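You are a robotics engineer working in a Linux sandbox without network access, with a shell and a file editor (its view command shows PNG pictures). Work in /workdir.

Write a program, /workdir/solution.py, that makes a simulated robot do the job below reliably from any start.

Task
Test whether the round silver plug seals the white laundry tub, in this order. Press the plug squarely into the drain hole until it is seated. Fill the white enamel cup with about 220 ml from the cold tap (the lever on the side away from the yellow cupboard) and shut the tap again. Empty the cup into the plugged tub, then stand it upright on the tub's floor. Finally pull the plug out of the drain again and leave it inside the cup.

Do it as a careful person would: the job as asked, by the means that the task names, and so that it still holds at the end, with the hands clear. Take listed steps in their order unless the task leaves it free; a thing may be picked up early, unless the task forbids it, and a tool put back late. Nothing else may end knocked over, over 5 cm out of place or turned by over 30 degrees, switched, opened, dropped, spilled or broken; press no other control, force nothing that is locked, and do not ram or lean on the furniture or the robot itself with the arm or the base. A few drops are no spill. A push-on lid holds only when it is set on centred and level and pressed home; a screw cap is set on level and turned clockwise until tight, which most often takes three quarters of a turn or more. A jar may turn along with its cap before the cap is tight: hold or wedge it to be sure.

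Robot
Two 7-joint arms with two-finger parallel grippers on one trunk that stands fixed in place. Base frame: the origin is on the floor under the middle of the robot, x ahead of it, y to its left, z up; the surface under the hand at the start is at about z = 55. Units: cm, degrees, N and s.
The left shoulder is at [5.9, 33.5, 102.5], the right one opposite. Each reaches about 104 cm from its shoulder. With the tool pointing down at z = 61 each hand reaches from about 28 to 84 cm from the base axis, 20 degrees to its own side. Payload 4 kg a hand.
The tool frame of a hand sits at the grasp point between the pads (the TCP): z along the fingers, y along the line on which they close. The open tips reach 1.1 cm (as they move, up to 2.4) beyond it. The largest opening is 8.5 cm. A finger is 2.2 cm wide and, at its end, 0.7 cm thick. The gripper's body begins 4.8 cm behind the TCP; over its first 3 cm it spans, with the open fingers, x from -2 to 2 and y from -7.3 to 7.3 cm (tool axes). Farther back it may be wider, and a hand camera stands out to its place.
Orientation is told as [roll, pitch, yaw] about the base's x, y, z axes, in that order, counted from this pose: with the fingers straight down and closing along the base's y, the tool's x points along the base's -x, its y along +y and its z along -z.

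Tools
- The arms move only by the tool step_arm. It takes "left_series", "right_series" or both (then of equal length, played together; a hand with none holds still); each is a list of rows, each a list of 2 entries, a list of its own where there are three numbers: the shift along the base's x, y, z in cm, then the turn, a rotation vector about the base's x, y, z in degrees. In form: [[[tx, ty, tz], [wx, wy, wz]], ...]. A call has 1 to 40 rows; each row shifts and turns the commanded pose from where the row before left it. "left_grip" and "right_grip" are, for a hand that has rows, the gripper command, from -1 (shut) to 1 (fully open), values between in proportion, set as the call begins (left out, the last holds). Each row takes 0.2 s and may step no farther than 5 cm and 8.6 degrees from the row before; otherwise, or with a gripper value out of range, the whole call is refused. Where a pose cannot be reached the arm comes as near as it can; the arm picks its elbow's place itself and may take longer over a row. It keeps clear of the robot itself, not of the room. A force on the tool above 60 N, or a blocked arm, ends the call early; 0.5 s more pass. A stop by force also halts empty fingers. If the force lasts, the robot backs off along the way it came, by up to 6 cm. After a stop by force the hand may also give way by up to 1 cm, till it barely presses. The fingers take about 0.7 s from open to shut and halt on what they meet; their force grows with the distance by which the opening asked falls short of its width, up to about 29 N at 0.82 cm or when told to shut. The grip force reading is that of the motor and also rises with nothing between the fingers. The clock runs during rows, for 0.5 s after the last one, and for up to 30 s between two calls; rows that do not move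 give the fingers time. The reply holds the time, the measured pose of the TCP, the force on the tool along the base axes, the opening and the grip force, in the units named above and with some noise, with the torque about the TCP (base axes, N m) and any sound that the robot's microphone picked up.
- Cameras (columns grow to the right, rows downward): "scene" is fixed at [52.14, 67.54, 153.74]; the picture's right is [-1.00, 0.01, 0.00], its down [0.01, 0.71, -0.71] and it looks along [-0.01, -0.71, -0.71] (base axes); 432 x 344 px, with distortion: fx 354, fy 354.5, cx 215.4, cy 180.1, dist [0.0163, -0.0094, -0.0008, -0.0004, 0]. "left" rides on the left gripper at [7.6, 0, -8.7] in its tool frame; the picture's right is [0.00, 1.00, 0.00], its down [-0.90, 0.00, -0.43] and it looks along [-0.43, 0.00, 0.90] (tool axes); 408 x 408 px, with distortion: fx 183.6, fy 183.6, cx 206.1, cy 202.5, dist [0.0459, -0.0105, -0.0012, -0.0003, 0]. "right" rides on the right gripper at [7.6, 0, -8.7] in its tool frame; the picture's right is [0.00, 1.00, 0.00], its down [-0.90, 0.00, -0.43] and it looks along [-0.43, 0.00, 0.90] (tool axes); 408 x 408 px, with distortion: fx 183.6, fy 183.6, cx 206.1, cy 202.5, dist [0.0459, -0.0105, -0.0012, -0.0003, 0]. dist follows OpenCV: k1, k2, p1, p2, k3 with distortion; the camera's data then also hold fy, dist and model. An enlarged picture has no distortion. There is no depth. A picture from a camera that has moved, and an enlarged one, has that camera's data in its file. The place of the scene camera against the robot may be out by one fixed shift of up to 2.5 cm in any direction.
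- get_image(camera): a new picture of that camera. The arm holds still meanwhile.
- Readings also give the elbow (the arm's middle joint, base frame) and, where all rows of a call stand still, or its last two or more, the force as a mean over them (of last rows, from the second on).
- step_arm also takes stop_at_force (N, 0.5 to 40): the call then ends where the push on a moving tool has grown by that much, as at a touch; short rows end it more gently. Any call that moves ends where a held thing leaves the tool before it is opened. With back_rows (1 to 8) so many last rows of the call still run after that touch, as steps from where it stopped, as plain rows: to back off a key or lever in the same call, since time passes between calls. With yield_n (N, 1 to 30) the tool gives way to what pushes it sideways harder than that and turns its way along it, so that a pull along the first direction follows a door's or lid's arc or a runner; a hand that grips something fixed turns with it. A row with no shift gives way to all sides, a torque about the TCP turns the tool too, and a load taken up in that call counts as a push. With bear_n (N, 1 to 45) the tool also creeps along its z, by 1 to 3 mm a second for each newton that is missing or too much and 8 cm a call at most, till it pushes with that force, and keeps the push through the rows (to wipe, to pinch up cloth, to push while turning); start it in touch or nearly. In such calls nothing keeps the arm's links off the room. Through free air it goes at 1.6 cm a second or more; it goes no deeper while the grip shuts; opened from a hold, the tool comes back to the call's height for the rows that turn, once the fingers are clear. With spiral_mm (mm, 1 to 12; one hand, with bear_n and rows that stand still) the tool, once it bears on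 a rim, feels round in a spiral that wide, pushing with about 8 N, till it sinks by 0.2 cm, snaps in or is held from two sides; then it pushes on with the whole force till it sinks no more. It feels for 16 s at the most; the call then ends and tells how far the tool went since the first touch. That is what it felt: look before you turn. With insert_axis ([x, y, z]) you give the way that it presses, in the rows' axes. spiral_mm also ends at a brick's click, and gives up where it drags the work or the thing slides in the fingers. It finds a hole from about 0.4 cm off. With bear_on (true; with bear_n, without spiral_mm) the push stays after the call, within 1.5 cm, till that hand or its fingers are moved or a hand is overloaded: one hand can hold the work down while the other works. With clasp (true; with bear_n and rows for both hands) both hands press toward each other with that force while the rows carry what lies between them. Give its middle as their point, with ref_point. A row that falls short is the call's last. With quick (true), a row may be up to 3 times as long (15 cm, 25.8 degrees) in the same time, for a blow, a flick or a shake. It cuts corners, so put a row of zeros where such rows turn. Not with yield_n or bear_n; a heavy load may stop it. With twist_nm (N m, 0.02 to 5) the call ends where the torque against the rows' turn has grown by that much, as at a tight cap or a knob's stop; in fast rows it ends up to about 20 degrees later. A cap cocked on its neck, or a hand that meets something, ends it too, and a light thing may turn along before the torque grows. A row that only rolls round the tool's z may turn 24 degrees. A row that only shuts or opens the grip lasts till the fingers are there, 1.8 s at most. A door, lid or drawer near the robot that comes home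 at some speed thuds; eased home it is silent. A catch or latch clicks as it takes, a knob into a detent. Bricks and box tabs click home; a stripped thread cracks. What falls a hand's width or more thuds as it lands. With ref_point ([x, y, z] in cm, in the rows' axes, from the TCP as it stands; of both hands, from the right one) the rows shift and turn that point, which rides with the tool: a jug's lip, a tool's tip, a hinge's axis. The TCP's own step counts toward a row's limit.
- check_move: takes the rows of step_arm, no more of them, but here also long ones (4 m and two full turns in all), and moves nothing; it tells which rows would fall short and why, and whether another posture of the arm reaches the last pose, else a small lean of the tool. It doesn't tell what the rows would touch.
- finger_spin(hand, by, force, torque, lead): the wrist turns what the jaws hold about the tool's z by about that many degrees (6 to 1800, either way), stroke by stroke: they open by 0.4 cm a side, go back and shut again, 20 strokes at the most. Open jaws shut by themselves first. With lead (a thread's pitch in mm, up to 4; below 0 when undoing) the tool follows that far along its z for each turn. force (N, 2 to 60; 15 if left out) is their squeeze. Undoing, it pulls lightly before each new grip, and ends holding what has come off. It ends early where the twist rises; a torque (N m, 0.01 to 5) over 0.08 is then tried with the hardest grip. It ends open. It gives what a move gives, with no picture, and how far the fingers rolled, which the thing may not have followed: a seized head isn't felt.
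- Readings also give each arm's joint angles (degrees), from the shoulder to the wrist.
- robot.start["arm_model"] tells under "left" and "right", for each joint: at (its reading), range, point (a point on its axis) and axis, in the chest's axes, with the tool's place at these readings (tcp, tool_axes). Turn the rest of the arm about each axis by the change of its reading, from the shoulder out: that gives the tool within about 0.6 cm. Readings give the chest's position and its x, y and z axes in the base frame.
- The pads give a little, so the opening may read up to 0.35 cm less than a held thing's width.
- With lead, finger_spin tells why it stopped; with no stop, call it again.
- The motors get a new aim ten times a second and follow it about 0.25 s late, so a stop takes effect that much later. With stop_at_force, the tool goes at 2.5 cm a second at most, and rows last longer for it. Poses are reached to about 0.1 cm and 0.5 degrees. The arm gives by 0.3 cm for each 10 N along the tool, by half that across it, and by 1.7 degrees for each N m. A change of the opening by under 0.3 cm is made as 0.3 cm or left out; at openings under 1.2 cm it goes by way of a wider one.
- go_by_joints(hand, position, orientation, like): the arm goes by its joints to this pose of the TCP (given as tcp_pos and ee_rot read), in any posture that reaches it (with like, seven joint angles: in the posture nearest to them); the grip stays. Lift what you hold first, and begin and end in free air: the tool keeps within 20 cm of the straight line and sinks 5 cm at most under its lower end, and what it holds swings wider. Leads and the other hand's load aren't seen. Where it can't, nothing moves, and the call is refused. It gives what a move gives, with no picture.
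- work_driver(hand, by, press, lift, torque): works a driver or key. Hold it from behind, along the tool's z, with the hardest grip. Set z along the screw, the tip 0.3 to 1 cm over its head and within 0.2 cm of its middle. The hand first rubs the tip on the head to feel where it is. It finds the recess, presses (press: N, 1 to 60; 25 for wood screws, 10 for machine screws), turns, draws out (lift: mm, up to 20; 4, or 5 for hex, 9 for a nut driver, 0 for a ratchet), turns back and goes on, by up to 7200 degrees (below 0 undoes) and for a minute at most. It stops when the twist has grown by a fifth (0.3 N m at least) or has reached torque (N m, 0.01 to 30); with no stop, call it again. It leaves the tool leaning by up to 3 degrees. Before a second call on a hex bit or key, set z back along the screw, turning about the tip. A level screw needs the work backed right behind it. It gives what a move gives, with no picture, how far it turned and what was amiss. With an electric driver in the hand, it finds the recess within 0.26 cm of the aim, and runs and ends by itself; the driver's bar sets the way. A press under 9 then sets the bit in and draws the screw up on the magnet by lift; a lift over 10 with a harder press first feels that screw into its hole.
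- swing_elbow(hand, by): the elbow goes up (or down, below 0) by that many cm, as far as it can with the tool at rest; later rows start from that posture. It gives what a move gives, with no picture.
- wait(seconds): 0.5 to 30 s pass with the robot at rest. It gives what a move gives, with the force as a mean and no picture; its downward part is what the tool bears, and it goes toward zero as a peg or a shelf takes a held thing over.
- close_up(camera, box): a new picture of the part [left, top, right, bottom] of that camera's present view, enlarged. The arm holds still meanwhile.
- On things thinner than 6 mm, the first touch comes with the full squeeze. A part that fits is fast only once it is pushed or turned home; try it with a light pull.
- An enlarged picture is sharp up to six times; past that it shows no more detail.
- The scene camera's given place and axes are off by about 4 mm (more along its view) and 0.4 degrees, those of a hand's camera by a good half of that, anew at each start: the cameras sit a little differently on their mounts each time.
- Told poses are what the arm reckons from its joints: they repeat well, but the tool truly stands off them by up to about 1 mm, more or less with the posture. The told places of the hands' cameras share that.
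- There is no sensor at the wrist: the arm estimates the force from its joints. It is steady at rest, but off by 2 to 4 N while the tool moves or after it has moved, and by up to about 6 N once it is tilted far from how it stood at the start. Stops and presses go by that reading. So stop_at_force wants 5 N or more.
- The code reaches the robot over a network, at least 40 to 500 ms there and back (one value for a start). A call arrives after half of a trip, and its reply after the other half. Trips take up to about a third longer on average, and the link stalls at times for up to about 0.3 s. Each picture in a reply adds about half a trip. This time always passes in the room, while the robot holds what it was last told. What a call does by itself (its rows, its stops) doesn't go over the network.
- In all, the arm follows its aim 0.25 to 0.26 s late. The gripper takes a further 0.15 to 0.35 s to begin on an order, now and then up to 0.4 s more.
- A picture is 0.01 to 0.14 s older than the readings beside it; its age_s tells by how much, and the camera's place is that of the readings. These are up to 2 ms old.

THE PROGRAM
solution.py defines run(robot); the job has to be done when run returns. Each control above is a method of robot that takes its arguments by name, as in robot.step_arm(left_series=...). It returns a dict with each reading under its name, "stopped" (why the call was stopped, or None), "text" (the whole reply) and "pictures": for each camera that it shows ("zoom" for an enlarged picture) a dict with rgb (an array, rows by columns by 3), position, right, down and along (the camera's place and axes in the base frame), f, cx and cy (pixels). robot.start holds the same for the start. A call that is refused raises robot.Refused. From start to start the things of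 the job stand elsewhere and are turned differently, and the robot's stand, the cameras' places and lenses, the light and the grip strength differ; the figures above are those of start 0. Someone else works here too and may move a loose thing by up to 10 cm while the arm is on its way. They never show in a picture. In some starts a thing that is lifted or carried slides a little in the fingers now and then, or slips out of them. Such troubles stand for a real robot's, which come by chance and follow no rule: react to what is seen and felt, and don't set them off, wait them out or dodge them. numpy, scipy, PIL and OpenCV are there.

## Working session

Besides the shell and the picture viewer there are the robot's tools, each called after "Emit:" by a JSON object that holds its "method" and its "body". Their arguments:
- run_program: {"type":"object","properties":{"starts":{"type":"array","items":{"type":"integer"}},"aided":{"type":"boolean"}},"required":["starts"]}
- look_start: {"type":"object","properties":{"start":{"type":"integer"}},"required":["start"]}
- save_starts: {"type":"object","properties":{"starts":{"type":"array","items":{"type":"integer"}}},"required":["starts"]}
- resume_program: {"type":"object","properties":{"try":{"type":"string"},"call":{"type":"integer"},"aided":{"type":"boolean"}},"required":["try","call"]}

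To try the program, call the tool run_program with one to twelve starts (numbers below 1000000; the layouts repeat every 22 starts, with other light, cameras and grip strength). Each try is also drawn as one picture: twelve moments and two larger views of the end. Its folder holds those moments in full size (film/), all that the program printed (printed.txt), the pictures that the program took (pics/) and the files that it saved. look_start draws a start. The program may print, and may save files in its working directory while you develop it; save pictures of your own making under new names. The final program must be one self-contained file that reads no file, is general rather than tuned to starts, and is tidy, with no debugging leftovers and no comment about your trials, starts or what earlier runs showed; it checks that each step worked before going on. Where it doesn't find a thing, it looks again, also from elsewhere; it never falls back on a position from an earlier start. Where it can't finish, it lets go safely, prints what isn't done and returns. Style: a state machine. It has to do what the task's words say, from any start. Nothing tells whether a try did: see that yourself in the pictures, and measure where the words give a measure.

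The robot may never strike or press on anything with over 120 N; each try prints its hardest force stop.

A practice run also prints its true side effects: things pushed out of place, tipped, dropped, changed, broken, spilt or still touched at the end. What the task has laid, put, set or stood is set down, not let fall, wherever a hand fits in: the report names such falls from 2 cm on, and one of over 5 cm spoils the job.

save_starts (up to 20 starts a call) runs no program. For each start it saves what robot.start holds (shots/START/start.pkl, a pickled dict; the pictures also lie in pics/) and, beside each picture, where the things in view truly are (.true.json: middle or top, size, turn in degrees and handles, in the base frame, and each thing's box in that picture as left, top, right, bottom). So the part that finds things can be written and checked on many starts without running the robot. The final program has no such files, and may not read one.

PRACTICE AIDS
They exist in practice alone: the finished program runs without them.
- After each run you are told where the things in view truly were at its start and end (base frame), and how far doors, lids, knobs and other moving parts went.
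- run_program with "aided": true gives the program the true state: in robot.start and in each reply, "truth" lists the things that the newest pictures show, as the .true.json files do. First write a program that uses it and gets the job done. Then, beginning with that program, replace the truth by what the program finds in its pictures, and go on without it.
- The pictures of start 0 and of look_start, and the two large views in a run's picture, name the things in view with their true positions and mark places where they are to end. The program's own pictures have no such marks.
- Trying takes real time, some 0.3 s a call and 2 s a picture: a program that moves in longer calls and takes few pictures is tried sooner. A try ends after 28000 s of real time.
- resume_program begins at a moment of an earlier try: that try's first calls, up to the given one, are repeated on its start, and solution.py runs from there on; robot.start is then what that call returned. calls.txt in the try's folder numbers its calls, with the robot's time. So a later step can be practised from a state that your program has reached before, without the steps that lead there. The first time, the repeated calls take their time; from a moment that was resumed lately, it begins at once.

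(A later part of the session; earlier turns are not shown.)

```bash
cd /workdir && cat src/d_see.py
```

```text
# ---------------------------------------------------------------- seeing

def dashes(corners, spacing):
    """An outline: short dashes (n, 2, 3) along the line through these corners."""
    corners = np.asarray(corners, float)
    length = np.r_[0, np.cumsum(np.linalg.norm(np.diff(corners, axis=0), axis=1))]
    at = np.arange(spacing / 2, length[-1], spacing)[:, None] + [0, 0.01]
    return np.stack([np.interp(at, length, corners[:, axis]) for axis in range(3)], -1)


def hoop(radius, height, count=30):
    """The outline of a level circle."""
    return radius * bearing(np.arange(count)[:, None] * 360.0 / count + [0, 0.5]) + height * UP


def oblong(front, back, half, height, spacing):
    corners = (back, -half), (back, half), (front, half), (front, -half), (back, -half)
    return dashes([(x, y, height) for x, y in corners], spacing)


class Round:
    """A round thing: its circles as (radius, height), and the least score at which it counts as seen."""

    def __init__(self, name, circles, least, navy=False):
        self.name, self.least, self.navy = name, least, navy
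        self.outline = np.array([hoop(*circle) for circle in circles])
        self.radius, self.height = np.max(circles, 0)

    def score(self, picture, feet, cm, near):
        """How well it shows, upright, at each of these places. A navy bead lies between its circles."""
        outlines = self.outline + feet[:, None, None, None]
        circles = picture.match(outlines, cm, near).mean(2)
        if self.navy:
            return (circles.mean(1) + picture.navy(outlines[..., 0, :].mean(1), cm, near).mean(1)) / 2
        return (2 * circles.mean(1) + circles.min(1)) / 3


class Fallen(Round):
    """A round thing that has tipped over and rests on an edge (radius, height) with its axis at `tilt`
    from upright. Its lie is (x, y, heading): the middle of its first circle, and where its top points."""

    def __init__(self, name, circles, least, edge, tilt, navy=False):
        super().__init__(name, circles, least, navy)
        self.circles, self.edge, self.tilt = np.array(circles), edge, tilt

    def frames(self, lies, tilt):
        """Its foot and its axes at each of these lies, with this tilt."""
        axes = turn(lies[..., 2:] * UP) @ turn(np.multiply.outer(tilt, [0, 1, 0]))
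        lowest = axes[..., 2:, ::2] @ self.edge
        return level(lies - self.circles[0, 1] * axes[..., 2]) + (FLOOR - lowest) * UP, axes

    def score(self, picture, lies, cm, near):
        """How well it shows at each of these lies; an end that faces away shows only its near half."""
        feet, axes = self.frames(lies, self.tilt)
        outlines = feet[:, None, None, None] + self.outline @ np.swapaxes(axes, 1, 2)[:, None, None]
        eye = np.einsum("ni,nij->nj", picture.position - feet, axes)[:, None, None]
        points, (radius, height) = self.outline[:, :, 0], self.circles.T[..., None]
        shown = (eye[..., 2] - height) * (height - 1) > 0
        shown = shown | ((level(eye) * points).sum(-1) > radius ** 2) | (not self.navy)
        found = picture.match(outlines, cm, near)
        if self.navy:
            found[:, 0] = (found[:, 0] + picture.navy(outlines[:, 0, :, 0], cm, near)) / 2
        return ((found * shown).sum(2) / (shown.sum(2) + 1)).mean(1)


FLANGE = Round("drain", [(FLANGE_R, 0.0)], 0.3)
OPEN_DRAIN = Round("drain", [(2.05, 0.08), (3.05, 0.0), (FLANGE_R, 0.0)], 0.48)
PLUG = Round("plug", [(PLUG_R, 0.3), (2.72, 0.62), (0.95, 2.3)], 0.24)
CUP = Round("cup", [(BEAD_R - 0.18, CUP_HEIGHT - 0.15), (BEAD_R + 0.09, CUP_HEIGHT - 0.05)], 0.35, navy=True)
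FALLEN_PLUG = Fallen("plug", [(3.35, 0.0), (PLUG_R, 0.25), (0.5, 0.6)], 0.37, (PLUG_R, 0.6), 139)
FALLEN_CUP = Fallen("cup", [(BEAD_R, CUP_HEIGHT - 0.1), (4.0, 0.15)], 0.45, (4.0, 0.15), 88, navy=True)
HANDLE_LINE = dashes([(4.7, 0, 7.2), (5.5, 0, 7.25), (6.4, 0, 6.8), (7.05, 0, 6.0), (7.1, 0, 5.1)], 0.15)
TUB_OUTLINE = np.vstack([oblong(-27.7, 32.0, 28.0, DECK, 6), oblong(-26.8, 20.2, 27.1, DECK, 6),
                         oblong(-25.2, 18.7, 25.7, FLOOR, 12), hoop(FLANGE_R, FLOOR, 12)])


class Picture:
    """A picture with its camera placed in a frame."""

    def __init__(self, data, frame):
        self.data, self.rgb = data, data["rgb"].astype(np.float32)
        self.position = frame.from_base(np.array(data["position"], float))
        self.axes = np.array([data["right"], data["down"], data["along"]], float) @ frame.axes
        self.light = cv2.GaussianBlur(np.sqrt(self.rgb.mean(2) + 5), (0, 0), 0.9)
        self.edges, self.smeared = self.thin_edges(), {}

    def thin_edges(self):
        """The edges, without those of soft shadows, as complex numbers of twice their angle."""
        gx, gy = (np.int16(100 * cv2.Sobel(self.light, cv2.CV_32F, *order)) for order in ((1, 0), (0, 1)))
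        slope = np.hypot(gx, gy)
        grain = np.median(slope) + 8
        thin = cv2.Canny(gx, gy, 2 * grain, 3.5 * grain, L2gradient=True) > 0
        sharp = slope > 1.25 * np.minimum(cv2.GaussianBlur(slope, (0, 0), 2.5), 12 * grain)
        return (thin & sharp) * np.exp(2j * np.arctan2(gy, gx))

    def pixels(self, points):
        seen = (points - self.position) @ self.axes.T
        depth = np.maximum(seen[..., 2], 1e-3)
        x, y = np.clip(seen[..., 0] / depth, -1.8, 1.8), np.clip(seen[..., 1] / depth, -1.8, 1.8)
        if "dist" in self.data:
            k1, k2, p1, p2, k3 = self.data["dist"]
            square = x * x + y * y
            scale = 1 + square * (k1 + square * (k2 + square * k3))
            x, y = (x * scale + 2 * p1 * x * y + p2 * (square + 2 * x * x),
                    y * scale + p1 * (square + 2 * y * y) + 2 * p2 * x * y)
        lens = self.data
        return np.stack([lens["f"] * x + lens["cx"], lens.get("fy", lens["f"]) * y + lens["cy"]], -1)

    def sample(self, image, points):
        """Values of a one-channel image of this picture where these points show."""
        pixels = self.pixels(points)
        return ndimage.map_coordinates(image, [pixels[..., 1], pixels[..., 0]], order=1)

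    def size(self, cm, near):
        """The size in pixels, at least about one, of a length at the point `near`."""
        return max(0.8, round(4 * cm * self.data["f"] / np.linalg.norm(near - self.position)) / 4)

    def match(self, outlines, cm, near):
        """For each dash of these outlines: up to 1 where an edge runs along it, within about `cm`."""
        blur = self.size(cm, near)
        if ("edges", blur) not in self.smeared:
            field = ndimage.gaussian_filter(self.edges, blur) * blur * 2.5
            self.smeared["edges", blur] = field / np.maximum(np.abs(field), 1)
        pixels = self.pixels(outlines)
        way = (pixels[..., 1, :] - pixels[..., 0, :]) @ [1, 1j]
        found = ndimage.map_coordinates(self.smeared["edges", blur], [pixels[..., 0, 1], pixels[..., 0, 0]], order=1)
        return -(found * way.conj() / (way + 1e-12)).real

    def navy(self, points, cm, near):
        """For each point: about 1 where it lies within `cm` of a thin navy line."""
        blur = self.size(cm, near)
        if ("navy", blur) not in self.smeared:
            green, blue = (cv2.GaussianBlur(self.rgb[..., k], (0, 0), 0.7) + 15 for k in (1, 2))
            tint = np.log(blue / green)
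            line = np.clip((tint - np.median(tint) - 0.02) / 0.08, 0, 1)
            gain = np.hypot(1, 2.5 * blur / self.size(0.3, near))
            self.smeared["navy", blur] = gain * cv2.GaussianBlur(line, (0, 0), blur)
        return np.minimum(self.sample(self.smeared["navy", blur], points), 1.5)


def search(score, middle, reach, step, finest, count):
    """The values round `middle` at which `score(values, cm)` peaks, with their scores, the best
    first: a grid with this step for each value, then finer and finer grids round its peaks."""
    def grid(reach, step):
        ticks = [np.arange(-round(r / s), round(r / s) + 1) * s for r, s in zip(reach, step)]
        return np.stack(np.meshgrid(*ticks, indexing="ij"), -1)

    step = np.array(step, float)
    values = middle + grid(reach, step)
    flat = values.reshape(-1, len(step))
    scores = [score(part, max(0.6 * step[0], finest)) for part in np.array_split(flat, len(flat) // 2000 + 1)]
    scores = np.concatenate(scores).reshape(values.shape[:-1])
    peaks = np.flatnonzero(scores >= ndimage.maximum_filter(scores, 3))
    found = []
    for best in flat[peaks[np.argsort(-scores.flat[peaks])[:count]]]:
        for size in 0.6 ** np.arange(1, 3 + np.log(finest / step[0]) / np.log(0.6)):
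            tried = best + grid(step * size, step * size).reshape(-1, len(step))
            best = tried[score(tried, max(0.6 * size * step[0], finest)).argmax()]
        found.append((best, score(best[None], finest)[0]))
    return sorted(found, key=lambda pair: -pair[1])


def spun(points, angles):
    """Points (m, k, 3) turned about z by each of these angles."""
    return np.einsum("nij,mkj->nmki", turn(angles[:, None] * UP), points)


def tub_in(pictures, middle, reach, step):
    """The tub's x, y and angle in the pictures' frame, and its score."""
    def score(values, cm):
        outlines = spun(TUB_OUTLINE, values[:, 2]) + level(values)[:, None, None]
        return sum(picture.match(outlines, cm, level(middle) + DECK * UP).mean(1) for picture in pictures)

    return search(score, middle, reach, (step, step, 2 * step), 0.25, 12)[0]


def standing(picture, thing, guess, reach):
    """Places within `reach` (x, y) of the guess where an upright thing may stand, with their scores."""
    def score(values, cm):
        return thing.score(picture, np.insert(values, 2, guess[2], 1), cm, guess)

    step = 0.2 if max(reach) < 4 else 0.4
    found = search(score, guess[:2], reach, (step, step), 0.04, 8)
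    return [(np.append(place, guess[2]), quality) for place, quality in found]


def spot(picture, thing, guess, reach=2.5):
    """The foot of an upright thing near the guess, or None. An open drain is not taken for the plug."""
    foot, quality = standing(picture, thing, guess, (reach, reach))[0]
    if quality < thing.least:
        return None
    if thing is PLUG and apart(foot, DRAIN) < 3 and spot(picture, OPEN_DRAIN, DRAIN, 1.0) is not None:
        return None
    return foot


def lying(picture, thing, guess, reach):
    """Lies within `reach` (x, y, heading) of the guess that a fallen thing may have, with their scores.
    The rings of the drain are not taken for it."""
    def score(lies, cm):
        return thing.score(picture, lies, cm, level(guess) + FLOOR * UP) * (np.hypot(*lies.T[:2]) > 2.5)

    step = 0.3 if reach[0] < 4 else 0.8
    return search(score, guess, reach, (step, step, 18 * step), 0.05, 12)


def held_plug_in(picture, foot):
    """The foot of the held plug: it is expected at `foot`, but may have slid in the fingers."""
    def score(slides, cm):
        unlikely = np.linalg.norm(slides / [10, 10, 12], axis=1) + 0.3 * np.maximum(slides[:, 2], 0)
        return PLUG.score(picture, foot + slides, cm, foot) - unlikely

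    slide, quality = search(score, -0.6 * UP, (1.2, 1.2, 1.2), (0.2, 0.2, 0.3), 0.05, 6)[0]
    return foot + slide if quality > 0.6 * PLUG.least else foot


def handle_in(picture, foot):
    """Which way the handle of the upright cup points, and by how much that beats any other way.
    The handle is a white strip with an edge along both sides."""
    angles = np.arange(0.0, 360.0, 1.5)
    left, middle, right = (spun(HANDLE_LINE + [0, y, 0], angles) + foot for y in (0.63, 0, -0.63))
    rays = middle[:, :, 0] - picture.position
    at_rim = picture.position + rays * (foot[2] + CUP_HEIGHT - picture.position[2]) / rays[..., 2:]
    shown = np.linalg.norm(level(at_rim - foot), axis=-1) > BEAD_R + 0.3
    light = picture.sample(picture.light, middle[:, :, 0])
    weight = shown * np.clip((light / np.median(light) - 0.8) / 0.17, 0, 1) / (shown.sum(1, keepdims=True) + 4)
    sides = np.array([(np.maximum(picture.match(side, 0.12, foot), 0) * weight).sum(1) for side in (left, right)])
    scores = sides.min(0) + 0.3 * sides.max(0)
    best = angles[scores.argmax()]
    return best, scores.max() - scores[np.abs(wrapped(angles - best)) > 25].max()


def water_volume(picture, foot):
    """The ml in the upright cup, from the height of the water's blue-green edge on the far inner wall."""
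    far = np.degrees(np.arctan2(*(foot - picture.position)[1::-1]))
    heights = np.arange(-0.3, CUP_HEIGHT - CUP_BOTTOM - 0.5, 0.05)
    wall = foot + BORE_R * bearing(far + np.arange(-50, 51, 2.0)) + (CUP_BOTTOM + heights)[:, None, None] * UP
    red, green, blue = np.moveaxis(picture.rgb + 3, -1, 0)
    tint = np.median(picture.sample(np.log((green + blue) / (2 * red)), wall), 1)
    step = np.convolve(tint, np.r_[-np.ones(6), 0, np.ones(6)] / 6, "valid")
    if step.max() < 0.03:
        return 0.0
    return max(0.0, np.pi * BORE_R ** 2 * heights[6 + step.argmax()])
```

```bash
cd /workdir && cat drop3.py; cat last.py; for s in 174 175; do echo == $s; grep -n -E "DROP|Setback|Not done|Done" runs/049_start$s/log.txt runs/049_start$s/printed.txt | cut -c1-260 | head -40; done
```

```text
"""practice harness: the plug is let fall on its way to the cup, up to three times; filling and pouring are skipped"""
import sys; sys.path.insert(0,'/workdir')
import dev, sol, numpy as np
from dev import log,true,TRUTH
from sol import *
S=dict(job=None,left=3); sol.ATTEMPTS=12
_init=Job.__init__
def init(self,robot):
    _init(self,robot); S['job']=self; S['rng']=np.random.default_rng(int(abs(robot.start['left_tcp_pos'][0])*100+robot.start['left_tcp_pos'][2]*1000))
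Job.__init__=init
def press_plug(job):
    job.move_cup(*job.cup_places()); return 'stow_plug'
Job.press_plug=press_plug
_step=Body.step
def step(self,hand,shifts,turns,**o):
    job=S['job']; h=job.hold
    if not h or o or h.thing is not PLUG or not S['left']: return _step(self,hand,shifts,turns,**o)
    f=sys._getframe(); names=[]
    while f: names.append(f.f_code.co_name); f=f.f_back
    if 'carry' not in names or 'stow_plug' not in names or len(h.trail)!=2: return _step(self,hand,shifts,turns,**o)
    d=np.linalg.norm(level(h.foot+np.cumsum(shifts,0)-job.cup),axis=1)
    k=max(int(np.argmax(d<S['rng'].uniform(5.5,10))),1); S['left']-=1
    _step(self,hand,shifts[:k],turns[:k]); z=h.foot.copy()
    rest=np.vstack([shifts[k:k+3]*0.4,np.zeros((2,3))]); rt=np.vstack([turns[k:k+3]*0.4,np.zeros((2,3))])
    _step(self,hand,rest,rt,**{hand+'_grip':(self.width(hand)+0.9)/4.25-1})
    self.wait(2); self.grip(hand,0); self.call('get_image',camera=hand)
    log('DROP at %.1f from the cup'%apart(z,job.cup),'now',true('plug'),'cup',job.cup,'n',dev.N[0],'w',self.width(hand))
    return 'the held thing left the tool'
Body.step=step
import sys,glob,cv2,numpy as np
run,a,b=sys.argv[1],int(sys.argv[2]),int(sys.argv[3]) if len(sys.argv)>3 else None
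ims=[]
for f in sorted(glob.glob('runs/%s/pics/*_zoom.png'%run))[a:b]:
    im=cv2.resize(cv2.imread(f),(300,300),interpolation=cv2.INTER_AREA); cv2.putText(im,f[-12:-9],(5,20),0,.7,(0,255,0),2); ims.append(im)
while len(ims)%5: ims.append(ims[0]*0)
cv2.imwrite('v/a.png',np.vstack([np.hstack(ims[i:i+5]) for i in range(0,len(ims),5)]))
== 174
runs/049_start174/log.txt:83:DROP at 9.4 from the cup now (array([-3.67, -3.96, 55.  ]), np.float64(-53.2346624), 0, 84) cup [ -8.9  -10.57  55.  ] n 84 w 0.0
runs/049_start174/log.txt:103:DROP at 7.6 from the cup now (array([-0.66, -0.07, 56.7 ]), np.float64(-92.2346624), 140, 103) cup [ -8.9  -10.57  55.  ] n 103 w 0.0
runs/049_start174/printed.txt:1:Setback in stow_plug: the left hand did not get through: the held thing left the tool.
runs/049_start174/printed.txt:2:Setback in stow_plug: the left hand did not get through: the held thing left the tool.
runs/049_start174/printed.txt:3:Setback in stow_plug: the plug was not to be seen.
runs/049_start174/printed.txt:4:Setback in stow_plug: the right hand did not get through: stopped in row 24 (right hand): the force on the tool changed by as much as was asked; the commanded pose now lies on the row's line, as far along as the tool got.
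runs/049_start174/printed.txt:5:Setback in stow_plug: the plug was not to be seen.
runs/049_start174/printed.txt:6:Setback in stow_plug: the plug was not to be seen.
runs/049_start174/printed.txt:7:Setback in stow_plug: the plug was not to be seen.
runs/049_start174/printed.txt:8:Setback in stow_plug: the plug is not where it was.
runs/049_start174/printed.txt:9:Setback in stow_plug: the plug was not to be seen.
runs/049_start174/printed.txt:10:Setback in stow_plug: the plug is not where it was.
runs/049_start174/printed.txt:11:Setback in stow_plug: the plug was not to be seen.
runs/049_start174/printed.txt:12:Setback in stow_plug: the plug was not to be seen.
runs/049_start174/printed.txt:13:Not done: leave the plug in the cup, with the hands clear.
== 175
runs/049_start175/log.txt:81:DROP at 12.4 from the cup now (array([-0.66,  0.29, 55.  ]), np.float64(-190.0864), 0, 82) cup [-8.91  9.2  55.  ] n 82 w 0.0
runs/049_start175/log.txt:102:DROP at 7.2 from the cup now (array([ 0.74, -0.11, 56.3 ]), np.float64(-63.0864), 180, 101) cup [-8.91  9.2  55.  ] n 101 w 0.0
runs/049_start175/printed.txt:1:Setback in stow_plug: the left hand did not get through: the held thing left the tool.
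runs/049_start175/printed.txt:2:Setback in stow_plug: the left hand did not get through: the held thing left the tool.
runs/049_start175/printed.txt:3:Setback in stow_plug: the plug was not to be seen.
runs/049_start175/printed.txt:4:Setback in stow_plug: the plug was not to be seen.
runs/049_start175/printed.txt:5:Setback in stow_plug: the plug was not to be seen.
runs/049_start175/printed.txt:6:Setback in stow_plug: the plug is not where it was.
runs/049_start175/printed.txt:7:Setback in stow_plug: the plug was not to be seen.
runs/049_start175/printed.txt:8:Setback in stow_plug: the plug was not to be seen.
runs/049_start175/printed.txt:9:Setback in stow_plug: the plug was not to be seen.
runs/049_start175/printed.txt:10:Setback in stow_plug: the plug is not where it was.
runs/049_start175/printed.txt:11:Setback in stow_plug: the plug was not to be seen.
runs/049_start175/printed.txt:12:Setback in stow_plug: the plug was not to be seen.
runs/049_start175/printed.txt:13:Not done: leave the plug in the cup, with the hands clear.
```

```bash
cd /workdir && ls runs/049_start175/pics | wc -l && ls runs/049_start175/pics | grep zoom.png | tail -n +18 | head -60 | tr '\n' ' ' && python3 last.py 049_start175 20 40 && cp v/a.png v/a175.png && python3 last.py 049_start174 20 40 && cp v/a.png v/a174.png
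```

```text
498
118_zoom.png 134_zoom.png 135_zoom.png 136_zoom.png 137_zoom.png 139_zoom.png 140_zoom.png 141_zoom.png 142_zoom.png 148_zoom.png 149_zoom.png 150_zoom.png 151_zoom.png 157_zoom.png 158_zoom.png 159_zoom.png 160_zoom.png 164_zoom.png 165_zoom.png 166_zoom.png 167_zoom.png 169_zoom.png 170_zoom.png 171_zoom.png 172_zoom.png 173_zoom.png 178_zoom.png 190_zoom.png 196_zoom.png 197_zoom.png 198_zoom.png 199_zoom.png 201_zoom.png 202_zoom.png 203_zoom.png 204_zoom.png 208_zoom.png 209_zoom.png 210_zoom.png 211_zoom.png 216_zoom.png 217_zoom.png 218_zoom.png 219_zoom.png 222_zoom.png 223_zoom.png 224_zoom.png 225_zoom.png 228_zoom.png 229_zoom.png 230_zoom.png 231_zoom.png 232_zoom.png 236_zoom.png 249_zoom.png 253_zoom.png 254_zoom.png 255_zoom.png 256_zoom.png 258_zoom.png 
```

View /workdir/v/a175.png

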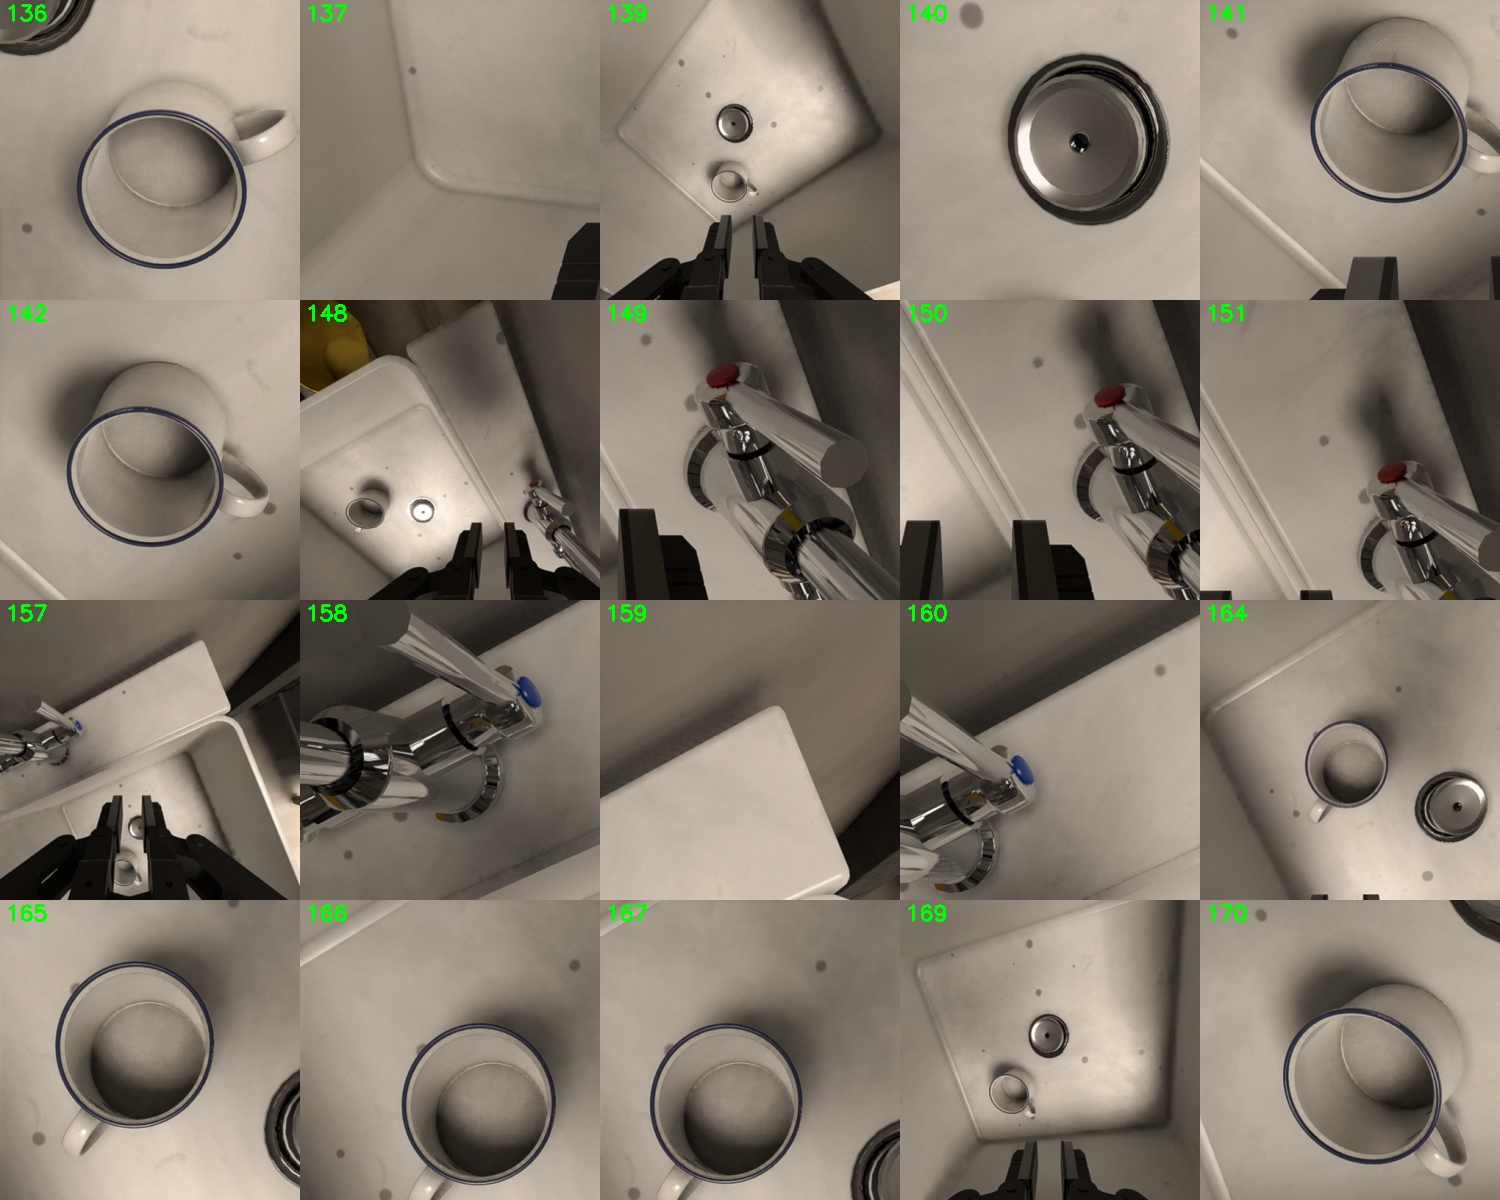

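```bash
cd /workdir && cat src/b_plan.py
```

```text
# ---------------------------------------------------------------- planning

class Options:
    """Ways to do one movement: key poses (n, keys, 6) with a cost for each way. `load` (balls,
    as they stand at the key `taken`) rides in the hand from there to the key `left`."""

    def __init__(self, keys, cost, width, load=None, taken=0, left=0, clearance=CLEARANCE):
        self.keys, self.cost, self.width = np.stack(keys, 1), np.array(cost, float), width
        self.load, self.taken, self.left, self.clearance = load, taken, left, clearance

    def shape(self, rows, leg):
        hand = np.broadcast_to(hand_shape(self.width), (len(rows),) + hand_shape(self.width).shape)
        if self.load is None or not self.taken < leg <= self.left:
            return hand
        grasp = self.keys[rows, self.taken]
        axes = np.swapaxes(attitude(grasp), 1, 2)
        return np.concatenate([hand, placed(self.load, -(axes @ grasp[:, :3, None])[..., 0], axes)], 1)


def crowding(gap, wanted):
    return np.maximum(1 - gap / wanted, 0) ** 2


def rehearse(arm, room, options, rows, postures):
    """Plays these options from these first postures; gives a cost for each, infinite where it fails."""
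    path = between(options.keys[rows])[0]
    axes, postures = attitude(path), postures.copy()
    worst, alive = np.zeros((4, len(rows))), np.arange(len(rows))
    for step in range(path.shape[1]):
        q, miss = arm.reach(postures[alive], path[alive, step, :3], axes[alive, step], 3)
        links, tcp, tool = arm.links(q)
        gap, slack = arm.link_gap(links, room, placed(hand_shape(options.width), tcp, tool)), arm.slack(q)
        odd = crowding(np.abs(q[:, 1]), 15) + crowding(np.abs(q[:, 5]), 20) + crowding(q[:, 3], 35)
        jump = np.abs(q - postures[alive]).max(1)
        worst[:, alive] = np.maximum(worst[:, alive], [crowding(gap, 7), crowding(slack, 30), odd, jump / 60])
        postures[alive] = q
        alive = alive[(miss < 0.3) & (gap > 1.0) & (slack > 5) & (jump < 35)]
        if not len(alive):
            break
    cost = np.full(len(rows), np.inf)
    cost[alive] = np.array([6, 3, 1.5, 1]) @ worst[:, alive]
    return cost


def screen(arm, room, options):
    """The cost of options for the hand alone; infinite where it is out of reach, touches or
    was not tried because there are enough."""
    wrists = options.keys[..., :3] - 31 * attitude(options.keys)[..., 2]
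    stretch = np.linalg.norm(wrists - arm.points[1], axis=-1)
    guess = options.cost + 2 * crowding(73 - stretch.max(1), 8)
    waiting = np.flatnonzero((stretch.max(1) < 72.5) & (stretch.min(1) > 26) & np.isfinite(guess))
    waiting = waiting[np.argsort(guess[waiting] + 3 * (waiting * 0.618 % 1))]
    cost = np.full(len(guess), np.inf)
    for first in range(0, len(waiting), 500):
        rows = waiting[first:first + 500]
        path, legs = between(options.keys[rows], 3.0, 15.0)
        alive, total, least = np.arange(len(rows)), np.zeros(len(rows)), np.full(len(rows), Room.FAR)
        for step in np.argsort(np.arange(len(legs)) * 0.618 % 1):
            at = path[alive, step]
            gap = room.gap(placed(options.shape(rows[alive], legs[step]), at[:, :3], attitude(at)), headroom=4).min(1)
            total[alive] += crowding(gap, 5) / len(legs)
            least[alive] = np.minimum(least[alive], gap)
            alive = alive[gap > options.clearance]
            if not len(alive):
                break
        cost[rows[alive]] = (guess[rows] + 4 * total + 3 * crowding(least, 2.5))[alive]
        if np.isfinite(cost).sum() > 300:
            break
    return cost


def best_ways(arm, room, options, posture, rng, count=8):
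    """The cheapest options for this arm that differ well, each as (cost, row, first posture)."""
    cost = screen(arm, room, options)
    rows = np.argsort(cost + rng.uniform(0, 1.5, len(cost)))[:min(160, np.isfinite(cost).sum())]
    if not len(rows):
        return []
    rows = np.resize(rows, min(1600, 60 * len(rows)))
    first, axes = options.keys[rows, 0], attitude(options.keys[rows, 0])
    seeds = arm.natural(first[:, :3] - 31 * axes[..., 2], rng)
    seeds[:len(rows) // 8] = posture
    seeds, miss = arm.reach(seeds, first[:, :3], axes, 24)
    good = (miss < 0.1) & (arm.slack(seeds) > 8)
    rows, seeds = rows[good], seeds[good]
    if not len(rows):
        return []
    cost = cost[rows] + rehearse(arm, room, options, rows, seeds) + joint_distance(seeds, posture) / 150
    ways = []
    while len(ways) < count and np.isfinite(cost).any():
        best = cost.argmin()
        ways.append((cost[best], rows[best], seeds[best]))
        cost[joint_distance(seeds, seeds[best]) < 20 + 8 * len(ways)] = np.inf
    return ways


def joint_distance(a, b):
    return np.linalg.norm((a - b) * [1, 1, 0.8, 0.8, 0.5, 0.5, 0.3], axis=-1)


def route(arm, room, shape, start, goal, rng):
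    """Postures that lead from start to goal in straight, free lines of the joints, or None."""
    def gaps(postures):
        links, tcp, tool = arm.links(postures)
        hand = placed(shape, tcp, tool)
        return np.minimum(arm.link_gap(links, room, hand), room.gap(hand).min(1))

    ends = np.array([start, goal])
    allowed = gaps(ends) - 0.3

    def free(postures):
        eased = allowed + 0.1 * joint_distance(postures[:, None], ends)
        return gaps(postures) > np.minimum(eased.min(1), 3.5)

    mix = rng.choice([0, 1, 0.3, 0.5, 0.7], (700, 1))
    spread = rng.uniform(5, 45, (700, 1)) * [1, 1, 1, 1, 1.5, 1.2, 1.5]
    nodes = np.clip(start + mix * (goal - start) + spread * rng.normal(size=(700, 7)), arm.low + 10, arm.high - 10)
    nodes = np.vstack([ends, nodes[gaps(nodes) > np.minimum(4.5, allowed.min() + 2)][:200]])
    length = joint_distance(nodes[:, None], nodes) + 10
    checked = np.zeros(length.shape, bool)
    for _ in range(900):
        before = dijkstra(length, indices=0, return_predecessors=True)[1]
        if before[1] < 0:
            return None
        chain = [1]
        while chain[-1]:
            chain.append(before[chain[-1]])
        for a, b in zip(chain, chain[1:]):
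            if not checked[a, b]:
                checked[a, b] = checked[b, a] = True
                if not free(np.linspace(nodes[a], nodes[b], int(length[a, b] / 2.5))).all():
                    length[a, b] = length[b, a] = 0
                    break
        else:
            return nodes[chain[::-1]]
    return None


# ---------------------------------------------------------------- the robot

def other(hand):
    return HANDS[1 - HANDS.index(hand)]


class Body:
    """The robot's controls and readings in the tub's frame, and its planned movements."""

    def __init__(self, robot):
        self.robot, self.readings = robot, dict(robot.start)
        self.rng = np.random.default_rng(0)
        self.rest = {}
        self.set_frame(Frame())

    def set_frame(self, frame):
        start = self.robot.start
        self.frame = frame
        self.arms = {hand: Arm(start["arm_model"][hand], start["chest position"], start["chest axes"], frame)
                     for hand in HANDS}

    def call(self, control, **arguments):
        try:
            reply = getattr(self.robot, control)(**arguments)
        except self.robot.Refused as refusal:
            raise Setback(f"{control} was refused: {refusal}") from None
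        self.readings.update(reply)
        return reply

    def tcp(self, hand):
        return self.frame.from_base(np.array(self.readings[hand + "_tcp_pos"]))

    def axes(self, hand):
        turned = Rotation.from_euler("xyz", self.readings[hand + "_ee_rot"], degrees=True).as_matrix()
        return self.frame.axes.T @ turned @ FINGERS_DOWN

    def posture(self, hand):
        return np.array(self.readings[hand + "_joint angles"], float)

    def width(self, hand):
        return self.readings[hand + "_width"]

    def force(self, hand):
        return np.array(self.readings[hand + "_wrist_force"]) @ self.frame.axes

    def clock(self):
        return self.readings["clock"]

    def picture(self, hand, points):
        """A picture from a hand's camera, enlarged so that these points just fit in."""
        lens = self.robot.start["pictures"][hand]
        size = len(lens["rgb"])
        seen = (points - self.tcp(hand) - self.axes(hand) @ CAMERA) @ self.axes(hand) @ CAMERA_AXES.T
        pixels = np.clip(lens["f"] * seen[:, :2] / np.maximum(seen[:, 2:], 1) + [lens["cx"], lens["cy"]], 0, size)
        half = np.clip(np.ptp(pixels, axis=0).max() / 2 + 3, size / 12, size / 2)
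        middle = np.clip((pixels.min(0) + pixels.max(0)) / 2, half, size - half)
        box = [int(edge) for edge in (*(middle - half), *(middle + half))]
        return Picture(self.call("close_up", camera=hand, box=box)["pictures"]["zoom"], self.frame)

    def wait(self, seconds):
        self.call("wait", seconds=float(np.clip(seconds, 0.5, 30)))

    def grip(self, hand, width):
        """Drives the fingers to this opening; 0 squeezes with all force."""
        command = min(width / 4.25 - 1, 1.0)
        self.call("step_arm", **{hand + "_series": [[[0, 0, 0], [0, 0, 0]]] * 3, hand + "_grip": command})

    def step(self, hand, shifts, turns, **options):
        """Runs rows given in the tub's frame; tells why they were stopped, if they were."""
        rows = np.stack([shifts, turns], 1) @ self.frame.axes.T
        for first in range(0, len(rows), 40):
            stopped = self.call("step_arm", **{hand + "_series": rows[first:first + 40].tolist()}, **options)["stopped"]
            if stopped:
                return stopped
        return None

    def nudge(self, hand, shift, cm=1.0, **options):
        count = int(np.linalg.norm(shift) / cm) + 1
        return self.step(hand, np.tile(np.divide(shift, count), (count, 1)), np.zeros((count, 3)), **options)

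    def bear(self, hand, way, newtons):
        """Pushes that way with this force for a moment."""
        still = np.zeros((12, 3))
        self.step(hand, still, still, bear_n=newtons, insert_axis=(self.frame.axes @ way).tolist())

    def press(self, hand, newtons):
        """Presses straight down, giving way sideways as the arm bends, and comes back along the
        same steps so as not to drag anything. Tells whether the force was reached."""
        rest, push, steps = self.force(hand), np.zeros(3), []
        while push[2] < newtons and len(steps) < 9:
            steps.append(0.08 * level(push) - np.clip((newtons - push[2]) / 15, 0.2, 0.6) * UP)
            self.nudge(hand, steps[-1], cm=0.3)
            push = self.force(hand) - rest
        self.step(hand, np.repeat(steps[::-1], 2, 0) / -2, np.zeros((2 * len(steps), 3)))
        return push[2] >= newtons

    def follow(self, hand, keys, cm=2.0, degrees=5.0, **options):
        """Goes from where the hand is through these key poses, and checks that it has arrived."""
        path = between(np.atleast_2d(keys), cm, degrees)[0]
        points = np.vstack([self.tcp(hand), path[:, :3]])
        axes = np.concatenate([[self.axes(hand)], attitude(path)])
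        shifts = np.diff(points, axis=0)
        turns = np.degrees(Rotation.from_matrix(axes[1:] @ np.swapaxes(axes[:-1], 1, 2)).as_rotvec())
        parts = np.ceil(np.maximum(np.linalg.norm(shifts, axis=1) / cm, np.linalg.norm(turns, axis=1) / degrees) - 0.01)
        parts = np.maximum(parts, 1).astype(int)
        stopped = self.step(hand, *(np.repeat(rows / parts[:, None], parts, 0) for rows in (shifts, turns)), **options)
        if stopped or np.linalg.norm(self.tcp(hand) - points[-1]) > 1.5:
            raise Setback(f"the {hand} hand did not get through: {stopped or 'it fell short'}")

    def withdraw(self, hand):
        """Draws a hand back and up, away from whatever lies at its fingers, as far as there is room."""
        tcp, tool = self.tcp(hand), self.axes(hand)
        ways = np.array([9 * UP, 6 * UP - 4 * tool[:, 2], 2 * UP - 8 * tool[:, 2], -8 * tool[:, 2]])
        path = tcp + ways[:, None] * np.linspace(0.1, 1, 10)[:, None]
        gaps = Room(self.frame).gap(placed(hand_shape(self.width(hand)), path, tool)).min(2)
        best = (np.minimum(gaps, 2).sum(1) + 5 * np.minimum(gaps.min(1), 0.5)).argmax()
        self.nudge(hand, ways[best] * np.cumprod(gaps[best] > min(gaps[best, 0], 0.5) - 0.2).mean(), stop_at_force=15)

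    def travel(self, hand, goal, things):
        """Takes an arm to a posture by its joints, round everything; tells whether there is a way."""
        arm, beside = self.arms[hand], other(hand)
        room = Room(self.frame, [*things, self.arms[beside].body(self.posture(beside), self.width(beside))])
        stops = route(arm, room, hand_shape(self.width(hand)), self.posture(hand), goal, self.rng)
        if stops is None:
            return False
        for a, b in zip(stops, stops[1:]):
            count = int(np.ceil(joint_distance(a, b) / 35))
            for posture in np.linspace(a, b, count + 1)[1:]:
                tcp, tool = (value[0] for value in arm.forward(posture)[:2])
                angles = Rotation.from_matrix(self.frame.axes @ tool @ FINGERS_DOWN).as_euler("xyz", degrees=True)
                reply = self.call("go_by_joints", hand=hand, position=self.frame.to_base(tcp).tolist(),
                                  orientation=angles.tolist(), like=posture.tolist())
                if reply["stopped"] or joint_distance(self.posture(hand), posture) > 20:
                    raise Setback(f"the {hand} arm did not get through: {reply['stopped'] or 'it went astray'}")
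        return True

    def rest_posture(self, hand):
        """A posture drawn back toward the shoulder, out of the other arm's way."""
        if hand not in self.rest:
            wanted = np.array([22.0, 38.0 if hand == "left" else -38.0, 112.0])
            offset = self.rng.normal(0, 5, (300, 3))
            keys = [pose(self.frame.from_base(wanted + offset), self.rng.uniform(-180, 180, 300), 0, 0)]
            options = Options(keys, np.linalg.norm(offset, axis=1) / 5, 3.0)
            ways = best_ways(self.arms[hand], Room(self.frame), options, self.posture(hand), self.rng)
            self.rest[hand] = ways[0][2] if ways else self.posture(hand)
        return self.rest[hand]

    def park(self, hand, things):
        goal = self.rest_posture(hand)
        if joint_distance(self.posture(hand), goal) > 15 and not self.travel(hand, goal, things):
            raise Setback(f"there is no free way to draw the {hand} arm back")

    def engage(self, options, things, aims=(), busy=None, water=False):
        """Picks the best hand and option, parks the other arm and travels to the first key pose.
        `things` stay in the way throughout, `aims` until then. With `busy`, a hand and the balls
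        of the room that its arm needs, that arm stays where it is."""
        ways, rooms = [], {}
        if options.load is not None:
            options.load[:, 3] -= np.maximum(0.5 - Room(self.frame, things).gap(options.load, headroom=4), 0)
        for hand in [other(busy[0])] if busy else HANDS:
            beside = busy[1] if busy else self.arms[other(hand)].body(self.rest_posture(other(hand)), 4.0)
            rooms[hand] = Room(self.frame, [*things, beside], water)
            found = best_ways(self.arms[hand], rooms[hand], options, self.posture(hand), self.rng)
            ways += [(*way, hand) for way in found]
        for _, row, posture, hand in sorted(ways, key=lambda way: way[0]):
            if not busy:
                self.park(other(hand), [*things, *aims])
            if abs(self.width(hand) - options.width) > 0.3:
                self.grip(hand, options.width)
            if self.travel(hand, posture, [*things, *aims]) and np.isfinite(
                    rehearse(self.arms[hand], rooms[hand], options, [row], self.posture(hand)[None])[0]):
                return hand, options.keys[row].copy()
        raise NoWay("no free way was found")
```

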